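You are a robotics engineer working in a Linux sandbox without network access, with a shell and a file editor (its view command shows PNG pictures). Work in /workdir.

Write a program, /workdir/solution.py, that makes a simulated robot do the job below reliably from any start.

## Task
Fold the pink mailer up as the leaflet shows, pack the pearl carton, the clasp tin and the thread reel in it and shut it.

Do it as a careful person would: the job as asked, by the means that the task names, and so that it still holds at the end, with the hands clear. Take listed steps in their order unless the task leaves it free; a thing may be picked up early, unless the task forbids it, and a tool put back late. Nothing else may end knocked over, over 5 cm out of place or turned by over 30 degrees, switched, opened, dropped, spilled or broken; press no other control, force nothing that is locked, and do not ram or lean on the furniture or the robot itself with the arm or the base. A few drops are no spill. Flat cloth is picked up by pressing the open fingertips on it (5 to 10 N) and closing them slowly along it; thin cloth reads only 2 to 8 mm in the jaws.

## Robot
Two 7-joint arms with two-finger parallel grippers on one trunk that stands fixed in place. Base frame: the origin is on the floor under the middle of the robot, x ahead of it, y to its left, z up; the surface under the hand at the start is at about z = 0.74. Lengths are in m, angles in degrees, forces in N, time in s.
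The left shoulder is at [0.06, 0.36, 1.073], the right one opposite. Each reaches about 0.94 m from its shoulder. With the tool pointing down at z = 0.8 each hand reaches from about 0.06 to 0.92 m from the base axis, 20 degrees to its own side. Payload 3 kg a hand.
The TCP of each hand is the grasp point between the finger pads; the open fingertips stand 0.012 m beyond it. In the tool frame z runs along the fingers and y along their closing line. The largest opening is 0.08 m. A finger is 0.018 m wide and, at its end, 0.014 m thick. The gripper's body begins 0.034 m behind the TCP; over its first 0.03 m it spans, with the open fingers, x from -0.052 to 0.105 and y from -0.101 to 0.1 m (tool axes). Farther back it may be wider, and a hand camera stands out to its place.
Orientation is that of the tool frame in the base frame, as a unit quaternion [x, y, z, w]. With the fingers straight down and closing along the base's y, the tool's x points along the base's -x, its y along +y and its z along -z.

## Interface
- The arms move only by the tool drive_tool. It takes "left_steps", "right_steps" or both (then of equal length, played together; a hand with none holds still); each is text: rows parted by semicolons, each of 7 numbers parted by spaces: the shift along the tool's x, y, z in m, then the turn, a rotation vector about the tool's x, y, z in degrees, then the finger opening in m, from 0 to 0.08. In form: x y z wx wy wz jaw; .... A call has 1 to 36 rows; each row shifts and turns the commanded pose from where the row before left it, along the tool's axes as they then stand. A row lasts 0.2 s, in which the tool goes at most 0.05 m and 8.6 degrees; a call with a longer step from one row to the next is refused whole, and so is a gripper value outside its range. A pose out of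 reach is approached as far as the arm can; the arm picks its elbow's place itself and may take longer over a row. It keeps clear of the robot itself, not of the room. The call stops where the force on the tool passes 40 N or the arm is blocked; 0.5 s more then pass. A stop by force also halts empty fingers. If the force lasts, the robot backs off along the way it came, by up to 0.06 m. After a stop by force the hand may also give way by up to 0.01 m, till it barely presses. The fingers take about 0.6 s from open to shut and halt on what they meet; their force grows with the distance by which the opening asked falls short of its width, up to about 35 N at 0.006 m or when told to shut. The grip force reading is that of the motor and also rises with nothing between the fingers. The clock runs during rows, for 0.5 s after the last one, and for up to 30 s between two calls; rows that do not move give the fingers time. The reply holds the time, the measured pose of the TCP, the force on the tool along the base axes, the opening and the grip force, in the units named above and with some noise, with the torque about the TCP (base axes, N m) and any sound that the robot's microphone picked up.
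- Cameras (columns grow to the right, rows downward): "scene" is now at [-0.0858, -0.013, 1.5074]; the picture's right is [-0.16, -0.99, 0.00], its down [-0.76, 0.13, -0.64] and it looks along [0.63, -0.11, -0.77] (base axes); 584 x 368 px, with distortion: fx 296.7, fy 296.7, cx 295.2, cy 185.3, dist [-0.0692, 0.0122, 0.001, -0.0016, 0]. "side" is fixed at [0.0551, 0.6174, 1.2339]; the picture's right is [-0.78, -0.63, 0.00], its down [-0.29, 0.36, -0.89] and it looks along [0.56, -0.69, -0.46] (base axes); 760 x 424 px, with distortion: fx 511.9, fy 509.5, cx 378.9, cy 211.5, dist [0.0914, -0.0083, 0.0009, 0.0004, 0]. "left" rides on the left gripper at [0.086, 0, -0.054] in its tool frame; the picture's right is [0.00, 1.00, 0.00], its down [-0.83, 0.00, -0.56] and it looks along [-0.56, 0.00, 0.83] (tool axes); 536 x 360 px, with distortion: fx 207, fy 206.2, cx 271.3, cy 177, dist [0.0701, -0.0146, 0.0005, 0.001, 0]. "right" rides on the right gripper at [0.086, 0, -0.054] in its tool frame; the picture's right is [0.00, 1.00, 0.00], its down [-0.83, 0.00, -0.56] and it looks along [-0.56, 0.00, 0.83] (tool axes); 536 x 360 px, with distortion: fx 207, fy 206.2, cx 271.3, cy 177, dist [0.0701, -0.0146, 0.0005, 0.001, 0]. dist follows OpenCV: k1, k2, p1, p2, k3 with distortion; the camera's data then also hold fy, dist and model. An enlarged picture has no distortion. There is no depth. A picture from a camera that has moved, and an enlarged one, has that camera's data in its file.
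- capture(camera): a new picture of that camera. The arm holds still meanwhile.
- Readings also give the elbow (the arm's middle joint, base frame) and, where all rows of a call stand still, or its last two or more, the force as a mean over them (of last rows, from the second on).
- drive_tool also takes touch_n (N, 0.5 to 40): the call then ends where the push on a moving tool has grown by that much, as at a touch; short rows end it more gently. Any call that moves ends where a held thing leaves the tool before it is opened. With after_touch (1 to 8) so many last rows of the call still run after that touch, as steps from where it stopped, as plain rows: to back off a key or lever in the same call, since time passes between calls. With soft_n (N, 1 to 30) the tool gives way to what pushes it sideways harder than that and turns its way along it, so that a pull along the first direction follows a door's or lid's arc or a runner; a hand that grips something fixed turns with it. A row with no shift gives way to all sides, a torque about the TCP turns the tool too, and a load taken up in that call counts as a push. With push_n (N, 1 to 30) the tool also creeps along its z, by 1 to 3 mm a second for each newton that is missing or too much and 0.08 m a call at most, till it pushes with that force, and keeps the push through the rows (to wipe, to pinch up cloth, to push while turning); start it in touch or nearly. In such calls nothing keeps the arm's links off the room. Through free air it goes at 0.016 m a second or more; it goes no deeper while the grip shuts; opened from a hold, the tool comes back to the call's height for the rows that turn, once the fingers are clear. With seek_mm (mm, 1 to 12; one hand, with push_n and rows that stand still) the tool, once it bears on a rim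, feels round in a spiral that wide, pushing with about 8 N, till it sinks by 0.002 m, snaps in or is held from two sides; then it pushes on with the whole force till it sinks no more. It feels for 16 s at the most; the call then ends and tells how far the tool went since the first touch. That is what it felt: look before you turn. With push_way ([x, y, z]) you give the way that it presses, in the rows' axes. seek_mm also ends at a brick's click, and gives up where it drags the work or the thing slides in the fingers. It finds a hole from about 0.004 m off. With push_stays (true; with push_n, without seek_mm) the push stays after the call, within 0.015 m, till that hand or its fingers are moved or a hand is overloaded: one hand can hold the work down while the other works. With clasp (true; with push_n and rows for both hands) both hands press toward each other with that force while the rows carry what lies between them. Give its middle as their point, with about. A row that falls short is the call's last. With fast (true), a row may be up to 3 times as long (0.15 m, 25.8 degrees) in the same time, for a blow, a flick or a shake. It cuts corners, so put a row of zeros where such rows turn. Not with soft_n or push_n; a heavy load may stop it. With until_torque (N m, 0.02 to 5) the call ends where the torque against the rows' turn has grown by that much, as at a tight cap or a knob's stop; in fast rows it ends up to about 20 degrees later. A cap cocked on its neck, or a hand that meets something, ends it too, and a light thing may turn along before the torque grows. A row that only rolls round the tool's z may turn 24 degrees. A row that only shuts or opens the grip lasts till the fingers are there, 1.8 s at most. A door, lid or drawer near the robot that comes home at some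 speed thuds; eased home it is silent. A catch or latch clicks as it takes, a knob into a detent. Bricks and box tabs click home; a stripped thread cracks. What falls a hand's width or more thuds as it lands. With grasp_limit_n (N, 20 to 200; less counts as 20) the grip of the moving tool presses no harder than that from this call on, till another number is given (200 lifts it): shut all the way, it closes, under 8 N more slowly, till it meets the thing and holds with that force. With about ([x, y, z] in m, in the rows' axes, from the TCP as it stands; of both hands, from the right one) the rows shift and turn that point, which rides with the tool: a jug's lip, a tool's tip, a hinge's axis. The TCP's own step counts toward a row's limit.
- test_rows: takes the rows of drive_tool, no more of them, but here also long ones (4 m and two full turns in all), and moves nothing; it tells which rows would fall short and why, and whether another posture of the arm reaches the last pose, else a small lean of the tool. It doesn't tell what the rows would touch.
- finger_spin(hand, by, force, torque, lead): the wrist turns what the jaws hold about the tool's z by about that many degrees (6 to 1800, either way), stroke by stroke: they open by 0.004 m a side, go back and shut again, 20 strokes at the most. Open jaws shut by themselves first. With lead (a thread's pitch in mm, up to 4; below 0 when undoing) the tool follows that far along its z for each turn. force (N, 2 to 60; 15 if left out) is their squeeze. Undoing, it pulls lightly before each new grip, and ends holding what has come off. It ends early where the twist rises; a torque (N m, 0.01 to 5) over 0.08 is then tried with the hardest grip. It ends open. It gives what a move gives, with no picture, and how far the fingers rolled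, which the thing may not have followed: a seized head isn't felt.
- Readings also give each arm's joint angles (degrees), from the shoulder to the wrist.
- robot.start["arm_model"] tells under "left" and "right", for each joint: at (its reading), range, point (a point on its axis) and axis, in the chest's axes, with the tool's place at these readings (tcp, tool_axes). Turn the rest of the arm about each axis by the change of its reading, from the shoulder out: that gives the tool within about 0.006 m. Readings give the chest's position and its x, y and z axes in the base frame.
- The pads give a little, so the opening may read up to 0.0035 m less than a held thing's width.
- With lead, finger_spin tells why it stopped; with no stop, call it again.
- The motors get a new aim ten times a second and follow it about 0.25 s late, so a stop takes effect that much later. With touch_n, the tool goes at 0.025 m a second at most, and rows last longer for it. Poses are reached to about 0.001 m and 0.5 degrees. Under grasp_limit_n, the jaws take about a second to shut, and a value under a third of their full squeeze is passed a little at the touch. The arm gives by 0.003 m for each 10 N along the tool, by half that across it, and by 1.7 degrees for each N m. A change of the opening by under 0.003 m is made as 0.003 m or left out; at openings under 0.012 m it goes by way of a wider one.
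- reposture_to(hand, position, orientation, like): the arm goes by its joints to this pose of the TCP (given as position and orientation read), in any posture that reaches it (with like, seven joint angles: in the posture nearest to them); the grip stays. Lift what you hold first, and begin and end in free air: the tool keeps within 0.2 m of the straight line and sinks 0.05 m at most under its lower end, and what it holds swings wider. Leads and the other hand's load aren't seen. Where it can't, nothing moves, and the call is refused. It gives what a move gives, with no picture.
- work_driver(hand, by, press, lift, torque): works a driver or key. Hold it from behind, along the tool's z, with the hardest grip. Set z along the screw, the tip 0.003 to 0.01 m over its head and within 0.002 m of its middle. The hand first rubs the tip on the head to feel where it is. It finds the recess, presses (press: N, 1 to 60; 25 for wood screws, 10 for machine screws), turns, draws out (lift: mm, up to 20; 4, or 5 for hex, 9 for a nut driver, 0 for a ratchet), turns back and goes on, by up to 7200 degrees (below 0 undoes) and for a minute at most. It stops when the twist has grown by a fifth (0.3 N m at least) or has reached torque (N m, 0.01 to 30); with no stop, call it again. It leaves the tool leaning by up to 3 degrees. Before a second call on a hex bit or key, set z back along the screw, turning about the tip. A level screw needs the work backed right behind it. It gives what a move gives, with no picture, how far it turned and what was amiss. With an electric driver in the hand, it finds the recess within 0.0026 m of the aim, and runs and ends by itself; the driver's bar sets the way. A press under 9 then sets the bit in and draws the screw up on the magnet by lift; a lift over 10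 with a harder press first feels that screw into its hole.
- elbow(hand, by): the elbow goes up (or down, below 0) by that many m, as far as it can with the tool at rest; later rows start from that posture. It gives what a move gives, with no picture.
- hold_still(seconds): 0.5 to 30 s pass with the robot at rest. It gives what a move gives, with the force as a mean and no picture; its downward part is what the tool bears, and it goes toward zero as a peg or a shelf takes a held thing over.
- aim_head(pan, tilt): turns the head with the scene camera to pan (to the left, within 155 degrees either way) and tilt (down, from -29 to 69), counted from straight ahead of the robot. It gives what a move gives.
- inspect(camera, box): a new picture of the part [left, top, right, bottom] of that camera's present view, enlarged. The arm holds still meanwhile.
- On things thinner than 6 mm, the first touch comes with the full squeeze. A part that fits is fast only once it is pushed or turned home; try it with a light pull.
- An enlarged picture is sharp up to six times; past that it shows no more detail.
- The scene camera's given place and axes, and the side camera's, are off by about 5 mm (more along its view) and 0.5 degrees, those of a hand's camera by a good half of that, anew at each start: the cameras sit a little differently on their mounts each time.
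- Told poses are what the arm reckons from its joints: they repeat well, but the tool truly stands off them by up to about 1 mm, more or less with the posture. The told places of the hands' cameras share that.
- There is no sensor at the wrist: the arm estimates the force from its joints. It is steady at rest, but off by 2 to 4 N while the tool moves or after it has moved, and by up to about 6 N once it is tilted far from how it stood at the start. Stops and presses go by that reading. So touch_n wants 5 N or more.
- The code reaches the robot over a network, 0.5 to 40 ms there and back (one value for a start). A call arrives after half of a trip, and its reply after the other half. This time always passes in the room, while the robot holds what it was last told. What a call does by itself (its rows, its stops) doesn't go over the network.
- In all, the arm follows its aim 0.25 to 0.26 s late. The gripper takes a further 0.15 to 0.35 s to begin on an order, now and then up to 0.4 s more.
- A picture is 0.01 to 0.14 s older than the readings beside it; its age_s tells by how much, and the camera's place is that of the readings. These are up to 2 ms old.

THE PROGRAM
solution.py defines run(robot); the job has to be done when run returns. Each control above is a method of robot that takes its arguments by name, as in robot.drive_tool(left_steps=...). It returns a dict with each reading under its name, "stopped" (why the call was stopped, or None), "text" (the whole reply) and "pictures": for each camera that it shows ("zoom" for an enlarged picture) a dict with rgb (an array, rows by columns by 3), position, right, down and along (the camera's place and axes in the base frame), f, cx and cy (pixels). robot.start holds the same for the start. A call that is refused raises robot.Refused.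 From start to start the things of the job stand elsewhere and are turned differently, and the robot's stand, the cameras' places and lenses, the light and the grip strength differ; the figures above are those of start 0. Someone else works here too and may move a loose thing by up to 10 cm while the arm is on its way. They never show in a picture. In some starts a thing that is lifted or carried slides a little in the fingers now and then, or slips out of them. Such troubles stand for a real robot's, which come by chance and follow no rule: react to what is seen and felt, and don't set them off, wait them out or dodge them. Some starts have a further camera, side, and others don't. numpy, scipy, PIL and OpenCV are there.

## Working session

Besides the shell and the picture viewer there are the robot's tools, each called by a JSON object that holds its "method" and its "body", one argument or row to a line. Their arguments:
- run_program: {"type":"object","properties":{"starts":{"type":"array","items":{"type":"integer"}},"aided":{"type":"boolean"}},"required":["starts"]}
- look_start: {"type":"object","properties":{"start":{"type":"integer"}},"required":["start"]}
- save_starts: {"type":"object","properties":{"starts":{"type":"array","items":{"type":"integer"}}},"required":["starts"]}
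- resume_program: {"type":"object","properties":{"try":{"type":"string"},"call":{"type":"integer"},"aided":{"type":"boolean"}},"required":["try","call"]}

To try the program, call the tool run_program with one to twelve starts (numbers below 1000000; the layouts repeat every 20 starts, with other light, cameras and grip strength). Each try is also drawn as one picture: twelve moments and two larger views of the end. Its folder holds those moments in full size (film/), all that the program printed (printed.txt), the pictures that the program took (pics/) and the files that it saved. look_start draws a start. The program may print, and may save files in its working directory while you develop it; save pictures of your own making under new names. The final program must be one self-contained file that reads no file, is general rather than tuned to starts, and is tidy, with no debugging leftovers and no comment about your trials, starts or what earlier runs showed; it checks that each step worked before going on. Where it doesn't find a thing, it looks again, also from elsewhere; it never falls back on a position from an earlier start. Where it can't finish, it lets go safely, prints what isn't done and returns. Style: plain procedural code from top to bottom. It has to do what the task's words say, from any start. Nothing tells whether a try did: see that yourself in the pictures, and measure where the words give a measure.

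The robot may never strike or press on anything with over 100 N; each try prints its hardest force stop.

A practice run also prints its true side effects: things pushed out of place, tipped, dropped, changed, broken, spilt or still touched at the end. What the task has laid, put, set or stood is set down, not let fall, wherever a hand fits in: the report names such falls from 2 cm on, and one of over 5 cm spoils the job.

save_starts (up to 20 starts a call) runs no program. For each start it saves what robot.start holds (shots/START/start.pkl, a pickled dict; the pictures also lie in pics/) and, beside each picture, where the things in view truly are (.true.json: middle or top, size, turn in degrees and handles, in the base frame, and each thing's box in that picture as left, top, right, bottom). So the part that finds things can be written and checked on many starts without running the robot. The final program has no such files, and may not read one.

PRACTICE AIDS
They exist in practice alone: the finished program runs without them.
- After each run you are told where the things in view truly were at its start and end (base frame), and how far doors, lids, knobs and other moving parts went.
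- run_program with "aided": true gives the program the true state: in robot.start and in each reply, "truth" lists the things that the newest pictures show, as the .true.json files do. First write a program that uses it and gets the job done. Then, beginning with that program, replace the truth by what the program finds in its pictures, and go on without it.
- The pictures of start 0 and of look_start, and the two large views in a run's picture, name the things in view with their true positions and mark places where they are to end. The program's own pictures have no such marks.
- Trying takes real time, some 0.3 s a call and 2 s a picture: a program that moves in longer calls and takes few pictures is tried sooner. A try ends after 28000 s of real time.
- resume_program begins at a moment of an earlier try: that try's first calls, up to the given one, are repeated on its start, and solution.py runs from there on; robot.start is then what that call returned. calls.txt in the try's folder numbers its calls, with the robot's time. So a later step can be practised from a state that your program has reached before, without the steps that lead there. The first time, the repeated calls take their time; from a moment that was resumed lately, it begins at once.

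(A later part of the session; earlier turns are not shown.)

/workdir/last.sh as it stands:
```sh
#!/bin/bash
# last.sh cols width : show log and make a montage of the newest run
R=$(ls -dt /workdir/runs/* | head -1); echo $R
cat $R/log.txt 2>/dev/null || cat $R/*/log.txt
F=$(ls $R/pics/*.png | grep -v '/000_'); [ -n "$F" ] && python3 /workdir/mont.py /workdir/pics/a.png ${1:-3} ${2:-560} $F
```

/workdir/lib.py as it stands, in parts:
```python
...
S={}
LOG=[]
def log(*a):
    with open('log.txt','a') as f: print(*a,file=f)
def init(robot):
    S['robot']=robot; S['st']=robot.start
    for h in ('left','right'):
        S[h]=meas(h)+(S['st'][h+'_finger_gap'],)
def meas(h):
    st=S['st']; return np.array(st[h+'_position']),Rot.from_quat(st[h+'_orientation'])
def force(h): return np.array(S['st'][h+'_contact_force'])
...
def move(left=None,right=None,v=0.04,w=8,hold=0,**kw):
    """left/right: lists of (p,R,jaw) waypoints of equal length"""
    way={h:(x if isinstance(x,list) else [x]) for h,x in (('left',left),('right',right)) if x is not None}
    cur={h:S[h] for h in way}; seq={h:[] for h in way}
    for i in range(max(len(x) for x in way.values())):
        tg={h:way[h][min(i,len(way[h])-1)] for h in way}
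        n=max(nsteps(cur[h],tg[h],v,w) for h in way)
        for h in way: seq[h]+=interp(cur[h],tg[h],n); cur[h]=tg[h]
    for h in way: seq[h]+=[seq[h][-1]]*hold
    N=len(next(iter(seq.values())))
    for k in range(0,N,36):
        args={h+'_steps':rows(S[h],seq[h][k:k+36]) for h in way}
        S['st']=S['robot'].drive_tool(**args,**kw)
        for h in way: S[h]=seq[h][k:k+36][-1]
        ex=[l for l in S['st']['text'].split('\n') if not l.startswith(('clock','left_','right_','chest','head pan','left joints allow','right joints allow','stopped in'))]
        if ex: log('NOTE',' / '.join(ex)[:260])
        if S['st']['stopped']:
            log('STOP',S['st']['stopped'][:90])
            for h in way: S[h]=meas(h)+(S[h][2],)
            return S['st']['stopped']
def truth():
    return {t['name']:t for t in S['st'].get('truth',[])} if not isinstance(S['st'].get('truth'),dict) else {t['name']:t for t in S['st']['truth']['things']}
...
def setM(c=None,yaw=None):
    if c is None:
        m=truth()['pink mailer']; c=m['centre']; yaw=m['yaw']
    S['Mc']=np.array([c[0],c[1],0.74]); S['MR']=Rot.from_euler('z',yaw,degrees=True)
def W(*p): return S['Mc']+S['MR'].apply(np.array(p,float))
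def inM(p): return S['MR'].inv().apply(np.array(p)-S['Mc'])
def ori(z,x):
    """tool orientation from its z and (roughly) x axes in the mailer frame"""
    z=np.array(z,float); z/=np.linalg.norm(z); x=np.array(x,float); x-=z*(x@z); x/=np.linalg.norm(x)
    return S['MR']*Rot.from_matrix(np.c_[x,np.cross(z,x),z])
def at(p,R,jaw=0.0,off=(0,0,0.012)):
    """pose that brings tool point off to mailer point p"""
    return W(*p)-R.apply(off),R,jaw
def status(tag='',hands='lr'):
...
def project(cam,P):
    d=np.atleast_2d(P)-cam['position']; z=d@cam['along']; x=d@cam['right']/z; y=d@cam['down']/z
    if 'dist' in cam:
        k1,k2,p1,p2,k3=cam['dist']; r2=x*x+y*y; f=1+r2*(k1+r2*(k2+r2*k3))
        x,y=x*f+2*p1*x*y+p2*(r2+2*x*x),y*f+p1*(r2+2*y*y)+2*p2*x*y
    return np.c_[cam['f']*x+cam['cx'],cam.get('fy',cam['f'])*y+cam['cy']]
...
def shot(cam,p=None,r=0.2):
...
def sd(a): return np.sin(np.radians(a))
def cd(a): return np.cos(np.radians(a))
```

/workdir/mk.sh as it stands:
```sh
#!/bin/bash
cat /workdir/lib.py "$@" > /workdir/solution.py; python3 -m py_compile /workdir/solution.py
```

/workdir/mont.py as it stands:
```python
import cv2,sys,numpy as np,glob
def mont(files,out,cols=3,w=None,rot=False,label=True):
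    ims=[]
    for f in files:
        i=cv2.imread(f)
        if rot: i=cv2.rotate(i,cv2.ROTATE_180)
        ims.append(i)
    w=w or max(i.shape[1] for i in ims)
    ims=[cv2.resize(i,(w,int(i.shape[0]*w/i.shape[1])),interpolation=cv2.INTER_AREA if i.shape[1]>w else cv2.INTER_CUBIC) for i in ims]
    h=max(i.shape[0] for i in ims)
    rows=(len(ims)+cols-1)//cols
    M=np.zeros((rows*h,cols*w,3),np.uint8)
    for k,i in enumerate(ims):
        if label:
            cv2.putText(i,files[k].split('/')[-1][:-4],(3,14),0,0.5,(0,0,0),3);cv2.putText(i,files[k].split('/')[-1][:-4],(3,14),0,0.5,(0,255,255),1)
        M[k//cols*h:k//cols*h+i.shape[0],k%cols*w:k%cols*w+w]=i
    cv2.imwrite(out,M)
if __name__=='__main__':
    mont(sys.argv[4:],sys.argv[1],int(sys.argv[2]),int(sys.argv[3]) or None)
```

```bash
cd /workdir; ./last.sh 3 500
```

```text
/workdir/runs/008_start0
down      l[-29.5 -81.0 2.8] F[-4 -1 1] g80.0 r[112.8 -0.2 7.0] F[-1 -4 15] g80.0 M(0 0 1 y0 t0)
i 0.0010  l[-29.4 -76.1 3.1] F[-3 -1 0] g80.0 r[112.8 -0.2 7.0] F[-1 -4 15] g80.0 M(0 0 1 y0 t0)
i 0.0020  l[-29.3 -76.0 2.8] F[-3 -4 2] g80.0 r[112.8 -0.2 7.0] F[-1 -4 15] g80.0 M(0 0 1 y0 t0)
i 0.0030  l[-30.0 -75.0 2.9] F[-1 -4 0] g80.0 r[112.7 0.3 7.1] F[-1 -3 15] g80.0 M(0 1 2 y0 t0)
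i 0.0040  l[-30.1 -74.2 2.7] F[-2 -5 -2] g80.0 r[112.8 0.7 7.3] F[-1 -2 14] g80.0 M(0 2 1 y0 t0)
th 2      l[-30.2 -74.2 3.6] F[-2 -3 -3] g80.0 r[112.8 0.7 7.3] F[-1 -2 14] g80.0 M(0 2 2 y0 t0)
th 4      l[-30.2 -74.0 5.2] F[-0 -1 -1] g80.0 r[112.8 0.7 7.3] F[-1 -2 14] g80.0 FW=2 M(0 2 2 y0 t0)
th 8      l[-30.1 -72.5 11.0] F[-3 -0 1] g80.0 r[112.8 0.9 7.3] F[-2 -2 14] g80.0 FW=1 M(0 2 2 y-1 t0) RBE=1 RFE=1 RLW=1
th 12     l[-29.7 -72.0 14.7] F[-4 0 -1] g80.0 r[112.8 0.9 7.3] F[-1 -2 14] g80.0 FW=1 M(0 2 2 y-1 t0) RBE=1 RFE=1 RLW=1
th 20     l[-29.9 -69.9 23.7] F[-4 0 -1] g80.0 r[112.8 0.9 7.3] F[-1 -2 15] g80.0 FW=1 M(0 2 2 y-1 t0) RBE=1 RFE=1 RLW=1
released  FW=1 M(0 2 2 y-1 t0) RBE=1 RFE=1 RLW=1
later     FW=1 M(0 2 2 y-1 t0) RBE=1 RFE=1 RLW=1
engage    l[-29.6 -75.6 2.9] F[-3 -0 0] g80.0 FW=1 M(0 2 2 y-1 t0) RBE=1 RFE=1 RLW=1
at 30     l[-29.8 -67.2 28.1] F[-1 1 -2] g80.0 FW=1 M(0 2 2 y-1 t0) RBE=1 RFE=1 RLW=1
released  FW=1 M(0 2 2 y0 t0) RBE=1 RFE=1 RLW=1
later     FW=1 M(0 2 2 y0 t0) RBE=1 RFE=1 RLW=1
engage    l[-29.7 -75.9 2.8] F[-1 -0 -1] g80.0 FW=1 M(0 2 2 y0 t0) RBE=1 RFE=1 RLW=1
at 45     l[-29.6 -58.4 41.6] F[-4 0 0] g80.0 FW=1 M(0 2 2 y0 t0) RBE=1 RFE=1 RLW=1
released  FW=1 M(0 2 2 y0 t0) RBE=1 RFE=1 RLW=1
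later     FW=1 M(0 2 2 y0 t0) RBE=1 RFE=1 RLW=1
engage    l[-30.3 -75.8 2.9] F[-5 -2 1] g80.0 FW=1 M(0 2 2 y0 t0) RBE=1 RFE=1 RLW=1
at 60     l[-30.0 -44.4 50.8] F[-3 0 1] g80.0 FW=1 M(0 2 2 y0 t0) RBE=1 RFE=1
released  FW=1 M(0 2 2 y0 t0) RBE=1 RFE=1 RLW=1
later     FW=1 M(0 2 2 y0 t0) RBE=1 RFE=1 RLW=1
engage    l[-28.9 -77.1 2.5] F[-5 -5 5] g80.0 FW=1 M(0 2 2 y0 t0) RBE=1 RFE=1 RLW=1
at 75     l[-30.0 -30.6 56.4] F[-1 -2 0] g80.0 FW=1 M(0 2 2 y0 t0) RBE=1 RFE=1
released  FW=1 M(0 2 2 y0 t0) RBE=1 RFE=1 RLW=1
later     FW=1 M(0 2 2 y0 t0) RBE=1 RFE=1 RLW=1
engage    l[-29.4 -77.5 2.4] F[-4 -3 4] g80.0 FW=1 M(0 2 2 y0 t0) RBE=1 RFE=1 RLW=1
at 90     l[-29.6 -14.7 58.1] F[-3 -0 1] g80.0 FW=1 M(0 2 2 y0 t0) RBE=1 RFE=1
released  FW=1 M(0 2 2 y0 t0) RBE=1 RFE=1 RLW=1
later     FW=1 M(0 2 2 y0 t0) RBE=1 RFE=1 RLW=1
```

View /workdir/pics/a.png

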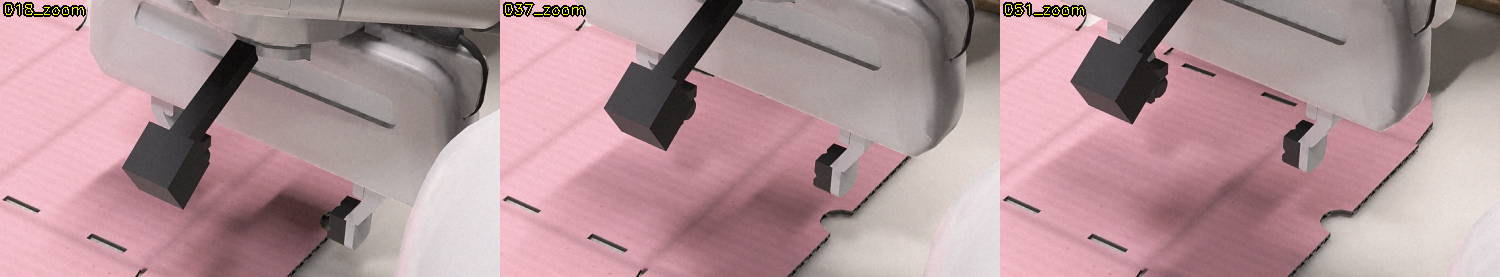

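```bash
cd /workdir; cat > exp/e4.py <<'E'
def run(robot):
    init(robot); setM([0.5,0.07],-90)
    # left fingers point to the right, right camera looks down on them
    Rl=ori([1,0,0],[0,0,-1]); 
    Rr=ori([0,0,-1],[1,0,0])*Rot.from_euler('y',34,degrees=True)
    move(left=at((-0.15,0,0.25),ori([0,0,-1],[-1,0,0]),0.03),right=at((0.25,0,0.35),Rr,0.08))
    move(left=at((-0.05,0,0.16),Rl,0.03))
    cam=lambda p: at(p,Rr,0.08,(0.086,0,-0.054))
    move(right=cam((-0.05,0,0.42)))
    def look(r):
        c=shot('right'); p,R=meas('left'); shot('right',inM(p+R.apply([0,0,-r*0.25])),r)
        pickle.dump((p,R.as_quat(),S['st']['left_finger_gap']),open('p%d.pkl'%len(LOG),'wb')); LOG.append(1)
    look(0.06); look(0.16)
    move(left=at((-0.05,0,0.16),Rl,0.0),hold=4); look(0.05)
    move(left=at((-0.05,0,0.16),Rl*Rot.from_euler('z',45,degrees=True),0.06),hold=4); look(0.06)
    move(left=at((-0.05,0,0.16),Rl*Rot.from_euler('z',90,degrees=True),0.0),hold=4); look(0.06); look(0.17)
    robot.inspect(camera='right',box=[120,220,230,320])
E
./mk.sh exp/e4.py
```

```text
(no output)
```

{"method": "run_program", "body": {
  "starts": [0]
}}

```text
start 0: the program ran to its end; ended at 18 s after 25 calls; force stops 0; side effects: none; picture: runs/009_start0/film.png
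truly, at the start (base frame, m): pink mailer middle [0.509, 0.07, 0.741], turned -86.0 degrees; pearl carton middle [0.628, -0.228, 0.759], turned -80.0 degrees; pink mailer inside top [0.513, 0.07, 0.743], turned -86.0 degrees; clasp tin middle [0.549, -0.242, 0.758], turned -84.0 degrees; thread reel middle [0.469, -0.242, 0.758], turned -84.0 degrees; beige project board middle [0.549, -0.237, 0.745], turned -84.0 degrees; pink mailer right inner wall middle [0.522, -0.119, 0.741], turned to 0.0 degrees (shut 90.0, open 0.0); pink mailer back wall middle [0.595, 0.075, 0.741], turned to -0.0 degrees (shut 90.0, open 0.0); pink mailer left back ear middle [0.586, 0.184, 0.741], turned to 0.0 degrees (shut 90.0, open 0.0); pink mailer right wall top middle [0.52, -0.085, 0.741], turned to 0.0 degrees (shut 90.0, open 0.0); pink mailer left lid wing middle [0.672, 0.181, 0.741], turned to 0.0 degrees (shut 90.0, open 0.0); pink mailer left outer wall middle [0.501, 0.189, 0.741], turned to -0.0 degrees (shut 90.0, open 0.0); pink mailer lid middle [0.678, 0.081, 0.741], turned to -0.0 degrees (shut 90.0, open 0.0); teal t-shirt middle [0.706, -0.462, 0.776], its own corners (two of the hem, then the upper outer ends) [[0.71, -0.541, 0.745], [0.702, -0.469, 0.745], [0.804, -0.412, 0.745], [0.629, -0.516, 0.745]], the middle of its top edge [0.729, -0.378, 0.749], 20% lying open; pink mailer left wall top middle [0.499, 0.224, 0.741], turned to 0.0 degrees (shut 90.0, open 0.0); pink mailer right front ear middle [0.433, -0.045, 0.741], turned to -0.0 degrees (shut 90.0, open 0.0)
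truly, at the end (base frame, m): pink mailer middle [0.509, 0.07, 0.741], turned -86.0 degrees; pearl carton middle [0.628, -0.228, 0.759], turned -80.0 degrees; pink mailer inside top [0.513, 0.07, 0.743], turned -86.0 degrees; clasp tin middle [0.549, -0.242, 0.758], turned -84.0 degrees; thread reel middle [0.469, -0.242, 0.758], turned -84.0 degrees; pink mailer left outer wall middle [0.501, 0.189, 0.741], turned to -0.0 degrees (shut 90.0, open 0.0); pink mailer left front ear middle [0.418, 0.172, 0.741], turned to -0.0 degrees (shut 90.0, open 0.0); pink mailer left wall top middle [0.499, 0.224, 0.741], turned to 0.0 degrees (shut 90.0, open 0.0); pink mailer left back ear middle [0.586, 0.184, 0.741], turned to 0.0 degrees (shut 90.0, open 0.0); pink mailer front wall middle [0.424, 0.064, 0.741], turned to 0.0 degrees (shut 90.0, open 0.0); pink mailer back wall middle [0.595, 0.075, 0.741], turned to -0.0 degrees (shut 90.0, open 0.0); pink mailer left inner wall middle [0.496, 0.258, 0.741], turned to 0.0 degrees (shut 90.0, open 0.0); pink mailer left lid wing middle [0.672, 0.181, 0.741], turned to 0.0 degrees (shut 90.0, open 0.0); pink mailer right outer wall middle [0.518, -0.05, 0.741], turned to -0.0 degrees (shut 90.0, open 0.0); pink mailer lid middle [0.678, 0.081, 0.741], turned to -0.0 degrees (shut 90.0, open 0.0); pink mailer right front ear middle [0.433, -0.045, 0.741], turned to -0.0 degrees (shut 90.0, open 0.0)
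truly, parts that move: pink mailer right inner wall turns from 90 (shut) to 0 (open) degrees: 0 at the start, 0 to 0 on the way, 0 at the end; pink mailer back wall turns from 90 (shut) to 0 (open) degrees: -0 at the start, -0 to -0 on the way, -0 at the end; pink mailer left back ear turns from 90 (shut) to 0 (open) degrees: 0 at the start, 0 to 0 on the way, 0 at the end; pink mailer right wall top turns from 90 (shut) to 0 (open) degrees: 0 at the start, 0 to 0 on the way, 0 at the end; pink mailer left lid wing turns from 90 (shut) to 0 (open) degrees: 0 at the start, 0 to 0 on the way, 0 at the end; pink mailer left outer wall turns from 90 (shut) to 0 (open) degrees: -0 at the start, -0 to -0 on the way, -0 at the end; pink mailer lid turns from 90 (shut) to 0 (open) degrees: -0 at the start, -0 to -0 on the way, -0 at the end; pink mailer left wall top turns from 90 (shut) to 0 (open) degrees: 0 at the start, 0 to 0 on the way, 0 at the end
```

```bash
cd /workdir; R=$(ls -dt runs/*|head -1); cat $R/log.txt; python3 mont.py pics/a.png 3 536 $R/pics/*zoom.png
```

```text
NOTE right hand out of reach, approached as far as the arm can: row 9 (row 9: the arm would meet the other arm; short by 0.037 m and 0.0 degrees)
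```

View /workdir/pics/a.png

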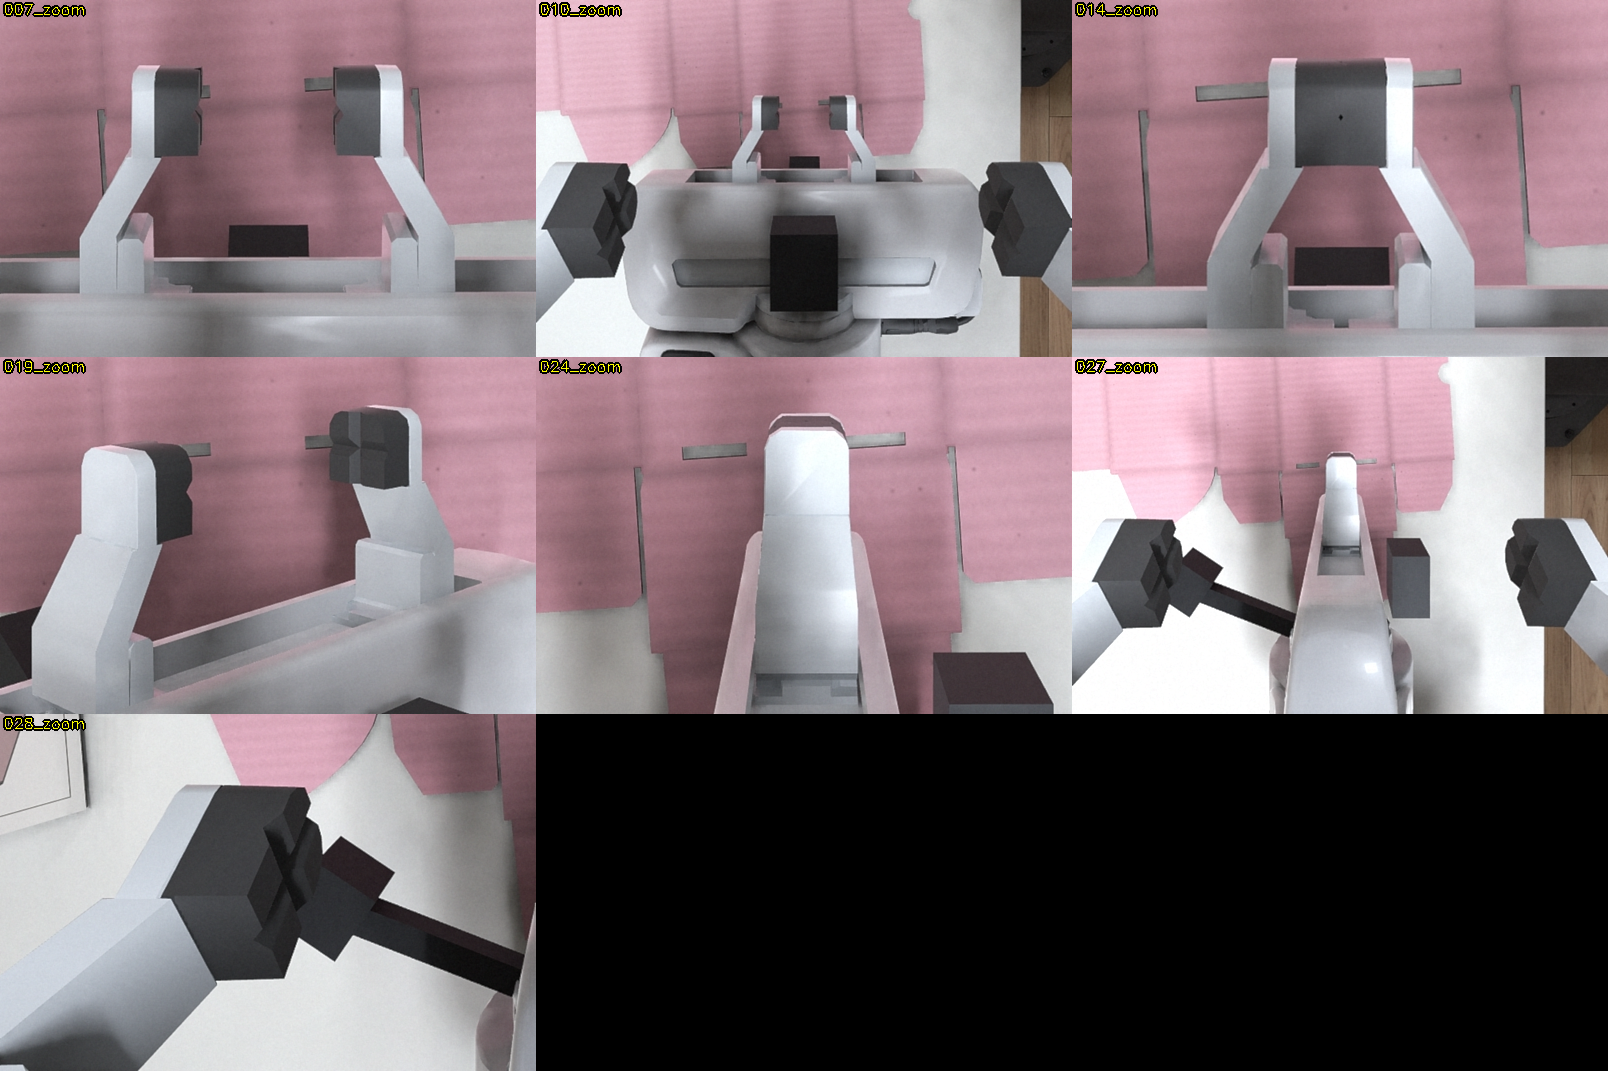

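```bash
cd /workdir; cat > exp/e5.py <<'E'
def run(robot):
    init(robot); setM()
    X=-0.035; L=0.063
    def pose(phi,gap,jaw,yq,dz):
        Rl=ori([0,-sd(phi),-cd(phi)],[-1,0,0])
        sg=np.sign(S['MR'].inv().apply(Rl.apply([0,1,0]))[1])
        return at((X,yq,0.003+dz),Rl,jaw,(0,sg*(gap/2+0.013),0.012))
    yq=-0.117-0.003+0.080+0.013
    p0=-1.8
    move(left=pose(p0,0.08,0.08,yq,0.05))
    move(left=pose(p0,0.08,0.08,yq,0.008),v=0.02)
    move(left=pose(p0,0.08,0.08,yq,-0.007),v=0.003); status('down','l')
    move(left=pose(p0,0.077,0.077,yq,-0.007),hold=4); status('77','l')
    move(left=pose(p0,0.076,0.073,yq,-0.007),hold=4); status('73','l'); log(S['st']['left_grip_force'])
    shot('left')
    for phi in (0,2,5,10,15,20,25,30):
        move(left=pose(phi,0.075,0.073 if phi<15 else 0.069,yq,-0.007),w=3); status('phi %d'%phi,'l'); log(S['st']['left_grip_force'])
    shot('left');shot('side',(0,-0.06,0.03),0.13)
    p=S['left']; move(left=(p[0],p[1],0.08),hold=4); status('open','l')
    move(left=(p[0]+S['MR'].apply([0,-0.01,0.002]),p[1],0.08),hold=4); status('open','l')
    move(left=(p[0]+S['MR'].apply([0,-0.03,0.05]),p[1],0.08),hold=4); status('up','l')
    shot('side',(0,-0.06,0.03),0.13)
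E
./mk.sh exp/e5.py
```

```text
(no output)
```

{"method": "run_program", "body": {
  "starts": [0],
  "aided": true
}}

```text
start 0: the program ran to its end; ended at 22 s after 20 calls; force stops 1, the hardest at 53 N; side effects: none; picture: runs/010_start0/film.png
truly, at the start (base frame, m): pink mailer middle [0.509, 0.07, 0.741], turned -86.0 degrees; pearl carton middle [0.628, -0.228, 0.759], turned -80.0 degrees; pink mailer inside top [0.513, 0.07, 0.743], turned -86.0 degrees; clasp tin middle [0.549, -0.242, 0.758], turned -84.0 degrees; thread reel middle [0.469, -0.242, 0.758], turned -84.0 degrees; beige project board middle [0.549, -0.237, 0.745], turned -84.0 degrees; pink mailer right inner wall middle [0.522, -0.119, 0.741], turned to 0.0 degrees (shut 90.0, open 0.0); pink mailer back wall middle [0.595, 0.075, 0.741], turned to -0.0 degrees (shut 90.0, open 0.0); pink mailer left back ear middle [0.586, 0.184, 0.741], turned to 0.0 degrees (shut 90.0, open 0.0); pink mailer right wall top middle [0.52, -0.085, 0.741], turned to 0.0 degrees (shut 90.0, open 0.0); pink mailer left lid wing middle [0.672, 0.181, 0.741], turned to 0.0 degrees (shut 90.0, open 0.0); pink mailer left outer wall middle [0.501, 0.189, 0.741], turned to -0.0 degrees (shut 90.0, open 0.0); pink mailer lid middle [0.678, 0.081, 0.741], turned to -0.0 degrees (shut 90.0, open 0.0); teal t-shirt middle [0.706, -0.462, 0.776], its own corners (two of the hem, then the upper outer ends) [[0.71, -0.541, 0.745], [0.702, -0.469, 0.745], [0.804, -0.412, 0.745], [0.629, -0.516, 0.745]], the middle of its top edge [0.729, -0.378, 0.749], 20% lying open; pink mailer left wall top middle [0.499, 0.224, 0.741], turned to 0.0 degrees (shut 90.0, open 0.0); pink mailer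 right front ear middle [0.433, -0.045, 0.741], turned to -0.0 degrees (shut 90.0, open 0.0)
truly, at the end (base frame, m): pink mailer middle [0.508, 0.069, 0.742], turned -86.0 degrees; pearl carton middle [0.628, -0.228, 0.759], turned -80.0 degrees; pink mailer inside top [0.512, 0.07, 0.743], turned -86.0 degrees; clasp tin middle [0.549, -0.242, 0.758], turned -84.0 degrees; thread reel middle [0.469, -0.242, 0.758], turned -84.0 degrees; pink mailer front wall middle [0.423, 0.063, 0.742], turned to 0.2 degrees (shut 90.0, open 0.0); pink mailer left front ear middle [0.416, 0.171, 0.742], turned to 0.0 degrees (shut 90.0, open 0.0); pink mailer left outer wall middle [0.499, 0.189, 0.741], turned to -0.0 degrees (shut 90.0, open 0.0); pink mailer right front ear middle [0.432, -0.046, 0.742], turned to 0.2 degrees (shut 90.0, open 0.0); pink mailer left wall top middle [0.496, 0.224, 0.741], turned to 0.0 degrees (shut 90.0, open 0.0); pink mailer left inner wall middle [0.493, 0.258, 0.741], turned to 0.0 degrees (shut 90.0, open 0.0); pink mailer right outer wall middle [0.517, -0.05, 0.742], turned to 0.0 degrees (shut 90.0, open 0.0); pink mailer back wall middle [0.593, 0.076, 0.742], turned to 0.0 degrees (shut 90.0, open 0.0); pink mailer left back ear middle [0.583, 0.184, 0.742], turned to 0.1 degrees (shut 90.0, open 0.0); pink mailer right wall top middle [0.52, -0.085, 0.742], turned to 0.0 degrees (shut 90.0, open 0.0); pink mailer right back ear middle [0.6, -0.033, 0.742], turned to 0.1 degrees (shut 90.0, open 0.0)
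truly, parts that move: pink mailer right inner wall turns from 90 (shut) to 0 (open) degrees: 0 at the start, 0 to 0 on the way, 0 at the end; pink mailer back wall turns from 90 (shut) to 0 (open) degrees: -0 at the start, -0 to -0 on the way, 0 at the end; pink mailer left back ear turns from 90 (shut) to 0 (open) degrees: 0 at the start, 0 to 0.1 on the way, 0.1 at the end; pink mailer right wall top turns from 90 (shut) to 0 (open) degrees: 0 at the start, 0 to 0 on the way, 0 at the end; pink mailer left lid wing turns from 90 (shut) to 0 (open) degrees: 0 at the start, 0 to 0 on the way, 0 at the end; pink mailer left outer wall turns from 90 (shut) to 0 (open) degrees: -0 at the start, -0 to -0 on the way, -0 at the end; pink mailer lid turns from 90 (shut) to 0 (open) degrees: -0 at the start, -0 to -0 on the way, -0 at the end; pink mailer left wall top turns from 90 (shut) to 0 (open) degrees: 0 at the start, 0 to 0 on the way, 0 at the end
```

```bash
cd /workdir; ./last.sh 2 500
```

```text
/workdir/runs/010_start0
down      l[-34.9 -79.4 1.2] F[-8 -4 20] g80.0 M(0 0 1 y0 t0)
77        l[-34.4 -77.8 1.4] F[-6 -3 18] g76.8 M(1 -0 1 y0 t0)
NOTE stops so far: 1, the hardest at 53 N
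STOP stopped in row 2 (left hand): the force on the tool passed its limit at 53 N (the readings
73        l[-34.3 -78.1 1.7] F[-3 -0 -0] g76.6 M(0 4 1 y0 t0)
0.1
NOTE stops so far: 1, the hardest at 53 N
phi 0     l[-34.0 -75.8 1.5] F[-3 -4 13] g72.4 M(1 5 1 y0 t0)
0.1
NOTE stops so far: 1, the hardest at 53 N
phi 2     l[-33.9 -75.8 3.1] F[-4 -1 15] g72.4 M(1 5 1 y0 t0)
0.0
NOTE stops so far: 1, the hardest at 53 N
phi 5     l[-34.2 -75.7 5.6] F[-1 -3 12] g72.4 M(1 5 1 y0 t0)
0.1
NOTE stops so far: 1, the hardest at 53 N
phi 10    l[-34.4 -74.8 9.2] F[-2 -3 13] g72.0 M(1 5 1 y0 t0)
0.1
NOTE stops so far: 1, the hardest at 53 N
phi 15    l[-34.3 -73.1 13.5] F[-0 0 11] g68.6 M(1 4 1 y0 t0)
0.0
NOTE stops so far: 1, the hardest at 53 N
phi 20    l[-34.2 -71.9 18.0] F[-3 1 9] g68.6 M(1 4 1 y0 t0)
0.0
NOTE stops so far: 1, the hardest at 53 N
phi 25    l[-34.4 -70.2 21.5] F[-4 -1 13] g68.4 M(1 4 1 y0 t0)
0.0
NOTE stops so far: 1, the hardest at 53 N
phi 30    l[-34.5 -68.6 25.4] F[-4 1 12] g68.2 M(1 4 1 y0 t0)
0.1
NOTE stops so far: 1, the hardest at 53 N
open      l[-34.1 -68.2 28.0] F[-1 -4 6] g79.2 M(2 9 1 y0 t0)
NOTE stops so far: 1, the hardest at 53 N
open      l[-34.2 -76.3 28.0] F[-3 4 9] g79.6 M(1 1 1 y0 t0)
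NOTE stops so far: 1, the hardest at 53 N
up        l[-35.4 -100.5 70.3] F[-3 -1 1] g80.0 M(1 -1 2 y0 t0)
```

View /workdir/pics/a.png

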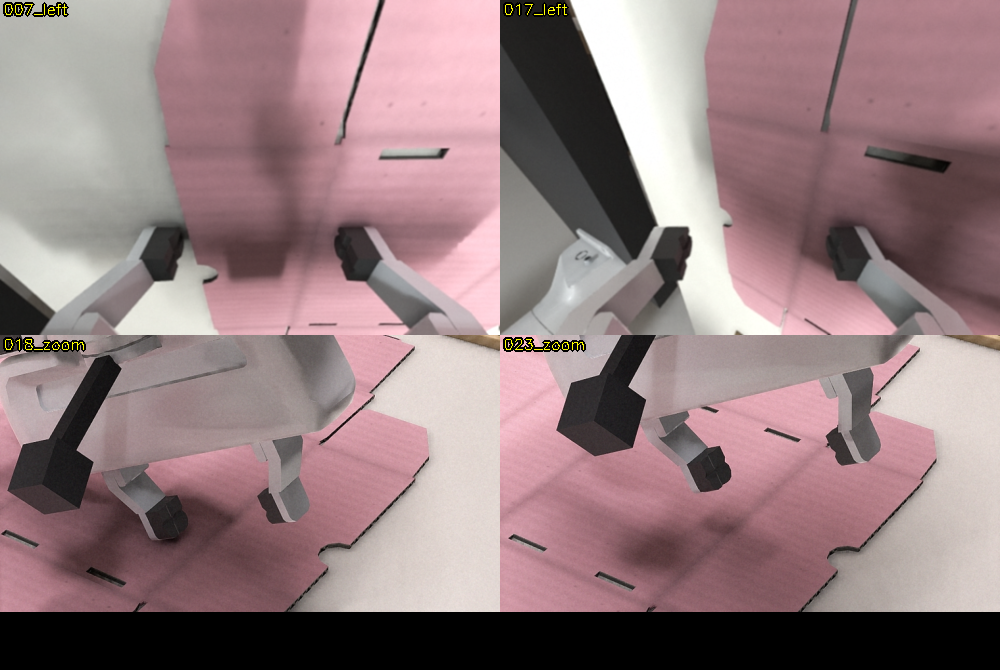

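```bash
cd /workdir; sed -i "s/'stopped in'))\]/'stopped in','stops so far'))]/" lib.py; cat > exp/e6.py <<'E'
def run(robot):
    init(robot); setM([0.5,0.07],-90)
    pts=np.array([(sx*x,sy*y,z) for sx in(1,-1) for sy in (1,-1) for x,y,z in ((0.009,0.014,0.012),(0.010,0.026,-0.025))])
    def probe(R,xy,jaw=0.0,tag='',pts=pts):
        h=-(R.apply(pts)[:,2]).min()
        P=lambda z: (W(xy[0],xy[1],h+z),R,jaw)
        move(left=P(0.03),v=0.03); move(left=P(0.004),v=0.01)
        move(left=P(-0.012),v=0.002,touch_n=6)
        p,Rm=meas('left'); move(left=(p-[0,0,0.002],R,jaw),hold=2)
        p,Rm=meas('left'); d=Rm.inv().apply([0,0,-1])
        log(tag,'dir',d.round(3),'support %.2f'%((p[2]-0.74)*1000),'F %.0f'%force('left')[2])
        move(left=P(0.03),v=0.02)
    move(left=at((-0.3,0,0.1),ori([0,0,-1],[-1,0,0])))
    for t in (0,8,16,25,35,45,55):
        probe(ori([sd(t),0,-cd(t)],[-1,0,0]) if t<20 else ori([sd(t),0,-cd(t)],[-1,0,0])*Rot.identity(),(-0.28,0),tag='x%d'%t) if False else None
    R0=ori([0,0,-1],[1,0,0])
    move(left=at((-0.3,0,0.1),ori([0,0,-1],[0,-1,0])))
    move(left=at((-0.3,0,0.1),R0))
    for t in (0,8,16,25,35,45,55):
        probe(ori([sd(t),0,-cd(t)],[1,0,0]),(-0.28,0),tag='x%d'%t)
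    for t in (8,16,25):
        probe(ori([0,sd(t),-cd(t)],[1,0,0]),(-0.28,0),tag='y%d'%t)
    # one finger on the table, the other beyond its edge
    for t in (0,3,6,12,20):
        q=np.array([(sx*0.009,s*y,0.012) for sx in (1,-1) for y in (0.04,0.054) for s in [np.sign(R0.apply([0,1,0])[0])]])
        probe(ori([0,sd(t),-cd(t)],[1,0,0]),(-0.28,-0.205),0.08,tag='in%d'%t,pts=q)
    shot('left')
E
sed -i '/for t in (0,8,16,25,35,45,55):$/{n;/if False/d}' exp/e6.py; python3 - <<'E'
s=open('/workdir/exp/e6.py').read()
s=s.replace("    for t in (0,8,16,25,35,45,55):\n    R0","    R0")
open('/workdir/exp/e6.py','w').write(s)
import pickle,numpy as np,cv2
from lib import project
d=pickle.load(open('shots/0/start.pkl','rb'))
c=d['pictures']['scene']
for x in (0.28,0.30,0.32,0.34): print(x,project(c,np.array([x,0.35,0.74])))
im=c['rgb']; print(im[255:290,130].mean(1).astype(int))
E
./mk.sh exp/e6.py
```

```text
0.28 [[140.0461 282.6858]]
0.3 [[141.1537 275.7194]]
0.32 [[142.2384 268.9511]]
0.34 [[143.3007 262.3737]]
[251 254 255 255 254 255 255 253 251 254 255 255 255 255 255 255 253 253 254 253 225 140 109 106 111 126 136 140 131 137 140 139 134 137 131]
```

{"method": "run_program", "body": {
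  "starts": [0],
  "aided": true
}}

```text
start 0: the program ran to its end; ended at 94 s after 79 calls; force stops 1, the hardest at 40 N; side effects: none; picture: runs/011_start0/film.png
truly, at the start (base frame, m): pink mailer middle [0.509, 0.07, 0.741], turned -86.0 degrees; pearl carton middle [0.628, -0.228, 0.759], turned -80.0 degrees; pink mailer inside top [0.513, 0.07, 0.743], turned -86.0 degrees; clasp tin middle [0.549, -0.242, 0.758], turned -84.0 degrees; thread reel middle [0.469, -0.242, 0.758], turned -84.0 degrees; beige project board middle [0.549, -0.237, 0.745], turned -84.0 degrees; pink mailer right inner wall middle [0.522, -0.119, 0.741], turned to 0.0 degrees (shut 90.0, open 0.0); pink mailer back wall middle [0.595, 0.075, 0.741], turned to -0.0 degrees (shut 90.0, open 0.0); pink mailer left back ear middle [0.586, 0.184, 0.741], turned to 0.0 degrees (shut 90.0, open 0.0); pink mailer right wall top middle [0.52, -0.085, 0.741], turned to 0.0 degrees (shut 90.0, open 0.0); pink mailer left lid wing middle [0.672, 0.181, 0.741], turned to 0.0 degrees (shut 90.0, open 0.0); pink mailer left outer wall middle [0.501, 0.189, 0.741], turned to -0.0 degrees (shut 90.0, open 0.0); pink mailer lid middle [0.678, 0.081, 0.741], turned to -0.0 degrees (shut 90.0, open 0.0); teal t-shirt middle [0.706, -0.462, 0.776], its own corners (two of the hem, then the upper outer ends) [[0.71, -0.541, 0.745], [0.702, -0.469, 0.745], [0.804, -0.412, 0.745], [0.629, -0.516, 0.745]], the middle of its top edge [0.729, -0.378, 0.749], 20% lying open; pink mailer left wall top middle [0.499, 0.224, 0.741], turned to 0.0 degrees (shut 90.0, open 0.0); pink mailer right front ear middle [0.433, -0.045, 0.741], turned to -0.0 degrees (shut 90.0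, open 0.0)
truly, at the end (base frame, m): pink mailer middle [0.509, 0.07, 0.741], turned -86.0 degrees; pearl carton middle [0.628, -0.228, 0.759], turned -80.0 degrees; pink mailer inside top [0.513, 0.07, 0.743], turned -86.0 degrees; clasp tin middle [0.549, -0.242, 0.758], turned -84.0 degrees; thread reel middle [0.469, -0.242, 0.758], turned -84.0 degrees; pink mailer left front ear middle [0.418, 0.172, 0.741], turned to -0.0 degrees (shut 90.0, open 0.0); pink mailer left inner wall middle [0.496, 0.258, 0.741], turned to 0.0 degrees (shut 90.0, open 0.0); pink mailer left wall top middle [0.499, 0.224, 0.741], turned to 0.0 degrees (shut 90.0, open 0.0); pink mailer left outer wall middle [0.501, 0.189, 0.741], turned to -0.0 degrees (shut 90.0, open 0.0); beige project board middle [0.549, -0.237, 0.745], turned -84.0 degrees; pink mailer front wall middle [0.424, 0.064, 0.741], turned to 0.0 degrees (shut 90.0, open 0.0); pink mailer right inner wall middle [0.522, -0.119, 0.741], turned to 0.0 degrees (shut 90.0, open 0.0); pink mailer left back ear middle [0.586, 0.184, 0.741], turned to 0.0 degrees (shut 90.0, open 0.0); pink mailer right wall top middle [0.52, -0.085, 0.741], turned to 0.0 degrees (shut 90.0, open 0.0); teal t-shirt middle [0.706, -0.462, 0.776], its own corners (two of the hem, then the upper outer ends) [[0.71, -0.541, 0.745], [0.702, -0.469, 0.745], [0.804, -0.412, 0.745], [0.629, -0.516, 0.745]], the middle of its top edge [0.729, -0.378, 0.749], 20% lying open; pink mailer right front ear middle [0.433, -0.045, 0.741], turned to -0.0 degrees (shut 90.0, open 0.0)
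truly, parts that move: pink mailer right inner wall turns from 90 (shut) to 0 (open) degrees: 0 at the start, 0 to 0 on the way, 0 at the end; pink mailer back wall turns from 90 (shut) to 0 (open) degrees: -0 at the start, -0 to -0 on the way, -0 at the end; pink mailer left back ear turns from 90 (shut) to 0 (open) degrees: 0 at the start, 0 to 0 on the way, 0 at the end; pink mailer right wall top turns from 90 (shut) to 0 (open) degrees: 0 at the start, 0 to 0 on the way, 0 at the end; pink mailer left lid wing turns from 90 (shut) to 0 (open) degrees: 0 at the start, 0 to 0 on the way, 0 at the end; pink mailer left outer wall turns from 90 (shut) to 0 (open) degrees: -0 at the start, -0 to -0 on the way, -0 at the end; pink mailer lid turns from 90 (shut) to 0 (open) degrees: -0 at the start, -0 to -0 on the way, -0 at the end; pink mailer left wall top turns from 90 (shut) to 0 (open) degrees: 0 at the start, 0 to 0 on the way, 0 at the end
```

```bash
cd /workdir; ./last.sh 2 500 | grep -v STOP
```

```text
/workdir/runs/011_start0
x0 dir [0. 0. 1.] support 12.10 F 7
x8 dir [-0.14  -0.001  0.99 ] support 12.70 F 6
x16 dir [-0.273  0.005  0.962] support 14.00 F 5
x25 dir [-0.424  0.004  0.906] support 14.60 F 6
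x35 dir [-0.575 -0.003  0.818] support 15.20 F 5
x45 dir [-0.709 -0.004  0.705] support 14.70 F 6
x55 dir [-0.816 -0.001  0.578] support 16.30 F 2
y8 dir [-0.001  0.14   0.99 ] support 13.50 F 7
y16 dir [-0.001  0.278  0.96 ] support 14.80 F 6
y25 dir [0.002 0.422 0.906] support 16.10 F 5
in0 dir [0.    0.006 1.   ] support 11.30 F 5
in3 dir [-0.001  0.064  0.998] support 9.40 F 6
in6 dir [0.001 0.109 0.994] support 7.40 F 6
in12 dir [-0.001  0.212  0.977] support 3.30 F 4
in20 dir [-0.004  0.341  0.94 ] support -2.20 F 0
```

```bash
cd /workdir; cat > exp/e3.py <<'E'
def run(robot):
    init(robot); setM()
    Rl=ori([0,0,-1],[0,-1,0]); Rr=ori([-0.6,-0.35,-1],[1,0,0])
    Rr=ori([-0.7,0,-1],[1,0,0])
    X=-0.03; L=0.063
    Rl=ori([0.0,0,-1],[0,-1,0])
    Rr=ori([0,-0.6,-1],[0.001,1,0])
    def P(th,i,dz=0):
        if th>90:
            r=0.052
            return at((X,-0.054-(r*cd(th)+0.0015*sd(th))-0.009,r*sd(th)+0.0015-0.0015*cd(th)),Rl)
        return at((X,-0.054-(L*cd(th)+0.0015*sd(th))-0.009+i,max(-0.0003,L*sd(th)-dz-0.0003)),Rl)
    H=lambda z: at((X+0.02,0.045,z),Rr,0.0,(0.009,0,0.012))
    move(right=at((0.2,0.1,0.2),ori([0,0,-1],[1,0,0]),0.0))
    move(right=H(0.1),left=P(0,-0.004,-0.1))
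    move(left=P(0,-0.004,-0.01),right=H(0.012),v=0.02)
    move(right=H(-0.006),v=0.002); status('down')
    FW=lambda: truth()['pink mailer front wall']['now']
    for N in (6,10,15,20):
        setM(); move(left=P(0,-0.004,-0.006),v=0.01);move(left=P(0,-0.004),v=0.002)
        i=0
        while i<0.012:
            i+=0.001; move(left=P(0,i),hold=1)
            if -S['MR'].inv().apply(force('left'))[1]>N: break
        status('N%d i%.0f'%(N,i*1000))
        move(left=[P(t,i) for t in (3,6,10)]); status('th10','l')
        move(left=[P(t,i) for t in (15,20)]); status('th20','l')
        p=S['left']; move(left=(p[0]+S['MR'].apply([0,-0.02,0]),p[1],0.0),v=0.01); status('released','')
        if FW()>4: break
    else: return
    for tgt in (35,60,90,110,130):
        a=FW(); setM()
        move(left=[P(a,-0.008,0.008),P(a,0.001,0.008)],v=0.004); status('engage','l')
        move(left=[P(t,0.002+0.002*(t<50),0.008) for t in np.arange(a,tgt+2.5,4)[1:]],hold=2); status('at %d'%tgt,'l')
        if tgt>90: move(left=[P(t,0,0.008) for t in np.linspace(tgt,90,6)]); status('back90','l')
        p=S['left']; move(left=(p[0]+S['MR'].apply([0,-0.015-tgt*0.0004,0]),p[1],0.0),v=0.01); status('released','')
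        S['st']=robot.hold_still(seconds=4); status('later','')
    shot('side',(0,-0.06,0.03),0.13)
E
./mk.sh exp/e3.py
```

```text
(no output)
```

{"method": "run_program", "body": {
  "starts": [0],
  "aided": true
}}

```text
start 0: the program ran to its end; ended at 65 s after 61 calls; force stops 0; side effects: mailer is still touched; picture: runs/012_start0/film.png
truly, at the start (base frame, m): pink mailer middle [0.509, 0.07, 0.741], turned -86.0 degrees; pearl carton middle [0.628, -0.228, 0.759], turned -80.0 degrees; pink mailer inside top [0.513, 0.07, 0.743], turned -86.0 degrees; clasp tin middle [0.549, -0.242, 0.758], turned -84.0 degrees; thread reel middle [0.469, -0.242, 0.758], turned -84.0 degrees; beige project board middle [0.549, -0.237, 0.745], turned -84.0 degrees; pink mailer right inner wall middle [0.522, -0.119, 0.741], turned to 0.0 degrees (shut 90.0, open 0.0); pink mailer back wall middle [0.595, 0.075, 0.741], turned to -0.0 degrees (shut 90.0, open 0.0); pink mailer left back ear middle [0.586, 0.184, 0.741], turned to 0.0 degrees (shut 90.0, open 0.0); pink mailer right wall top middle [0.52, -0.085, 0.741], turned to 0.0 degrees (shut 90.0, open 0.0); pink mailer left lid wing middle [0.672, 0.181, 0.741], turned to 0.0 degrees (shut 90.0, open 0.0); pink mailer left outer wall middle [0.501, 0.189, 0.741], turned to -0.0 degrees (shut 90.0, open 0.0); pink mailer lid middle [0.678, 0.081, 0.741], turned to -0.0 degrees (shut 90.0, open 0.0); teal t-shirt middle [0.706, -0.462, 0.776], its own corners (two of the hem, then the upper outer ends) [[0.71, -0.541, 0.745], [0.702, -0.469, 0.745], [0.804, -0.412, 0.745], [0.629, -0.516, 0.745]], the middle of its top edge [0.729, -0.378, 0.749], 20% lying open; pink mailer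 left wall top middle [0.499, 0.224, 0.741], turned to 0.0 degrees (shut 90.0, open 0.0); pink mailer right front ear middle [0.433, -0.045, 0.741], turned to -0.0 degrees (shut 90.0, open 0.0)
truly, at the end (base frame, m): pink mailer middle [0.528, 0.071, 0.741], turned -87.0 degrees; pearl carton middle [0.628, -0.228, 0.759], turned -80.0 degrees; pink mailer inside top [0.532, 0.072, 0.743], turned -87.0 degrees; clasp tin middle [0.549, -0.242, 0.758], turned -84.0 degrees; thread reel middle [0.469, -0.242, 0.758], turned -84.0 degrees; pink mailer back wall middle [0.614, 0.075, 0.741], turned to 0.0 degrees (shut 90.0, open 0.0); pink mailer front wall middle [0.443, 0.067, 0.742], turned to 0.8 degrees (shut 90.0, open 0.0); pink mailer left front ear middle [0.439, 0.176, 0.742], turned to 0.0 degrees (shut 90.0, open 0.0); pink mailer left back ear middle [0.607, 0.184, 0.742], turned to 0.0 degrees (shut 90.0, open 0.0); pink mailer left outer wall middle [0.523, 0.191, 0.742], turned to 0.0 degrees (shut 90.0, open 0.0); pink mailer right back ear middle [0.618, -0.033, 0.742], turned to 0.0 degrees (shut 90.0, open 0.0); pink mailer right outer wall middle [0.534, -0.048, 0.742], turned to 0.0 degrees (shut 90.0, open 0.0); pink mailer lid middle [0.698, 0.08, 0.742], turned to 0.0 degrees (shut 90.0, open 0.0); pink mailer left wall top middle [0.521, 0.226, 0.742], turned to 0.0 degrees (shut 90.0, open 0.0); pink mailer right front ear middle [0.45, -0.041, 0.742], turned to 0.0 degrees (shut 90.0, open 0.0); pink mailer left lid wing middle [0.693, 0.18, 0.742], turned to 0.0 degrees (shut 90.0, open 0.0)
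truly, parts that move: pink mailer right inner wall turns from 90 (shut) to 0 (open) degrees: 0 at the start, 0 to 0 on the way, 0 at the end; pink mailer back wall turns from 90 (shut) to 0 (open) degrees: -0 at the start, -0 to -0 on the way, 0 at the end; pink mailer left back ear turns from 90 (shut) to 0 (open) degrees: 0 at the start, 0 to 0 on the way, 0 at the end; pink mailer right wall top turns from 90 (shut) to 0 (open) degrees: 0 at the start, 0 to 0 on the way, 0 at the end; pink mailer left lid wing turns from 90 (shut) to 0 (open) degrees: 0 at the start, 0 to 0 on the way, 0 at the end; pink mailer left outer wall turns from 90 (shut) to 0 (open) degrees: -0 at the start, -0 to 0.1 on the way, 0 at the end; pink mailer lid turns from 90 (shut) to 0 (open) degrees: -0 at the start, -0 to -0 on the way, 0 at the end; pink mailer left wall top turns from 90 (shut) to 0 (open) degrees: 0 at the start, 0 to 0 on the way, 0 at the end
```

```bash
cd /workdir; ./last.sh 2 500
```

```text
/workdir/runs/012_start0
down      l[-29.8 -129.8 10.3] F[-4 -1 -2] r[-10.7 38.4 7.2] F[3 -3 16] M(0 1 1 y0 t0)
N6 i5     l[-30.1 -122.8 0.2] F[-5 -7 1] r[-10.8 39.6 7.0] F[1 1 14] M(-1 2 1 y0 t0)
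th10      l[-29.9 -120.5 10.6] F[-4 -1 0] FW=1 M(-1 2 1 y0 t0)
th20      l[-29.5 -117.7 21.0] F[-3 3 -1] FW=1 M(-1 2 1 y0 t0)
released  FW=1 M(-1 2 1 y0 t0)
N10 i8    l[-29.8 -121.8 0.0] F[-4 -12 1] r[-9.3 39.3 7.0] F[-0 5 13] M(1 4 1 y0 t0)
th10      l[-29.9 -116.9 10.9] F[-2 -2 0] FW=1 M(1 4 1 y0 t0)
th20      l[-30.1 -115.0 21.8] F[-3 0 -2] FW=1 M(1 4 1 y0 t0)
released  FW=1 M(1 4 1 y0 t0)
N15 i12   l[-29.7 -119.3 -0.1] F[-6 -14 1] r[-10.5 36.6 6.9] F[1 7 13] M(-1 6 1 y-1 t0)
th10      l[-29.8 -113.0 11.1] F[-2 -1 -2] FW=1 M(-1 6 1 y-1 t0)
th20      l[-29.7 -110.6 21.4] F[-5 -1 0] FW=1 M(-1 6 1 y-1 t0)
released  FW=1 M(-1 6 1 y-1 t0)
N20 i12   l[-30.1 -118.3 -0.1] F[-1 -12 4] r[-10.4 30.3 6.9] F[1 7 13] M(0 7 1 y0 t0)
th10      l[-30.0 -112.7 10.5] F[-5 -0 -0] FW=1 M(0 7 1 y0 t0)
th20      l[-30.4 -110.7 21.2] F[-4 -0 -0] FW=1 M(0 6 1 y0 t0)
released  FW=1 M(0 6 1 y0 t0)
```

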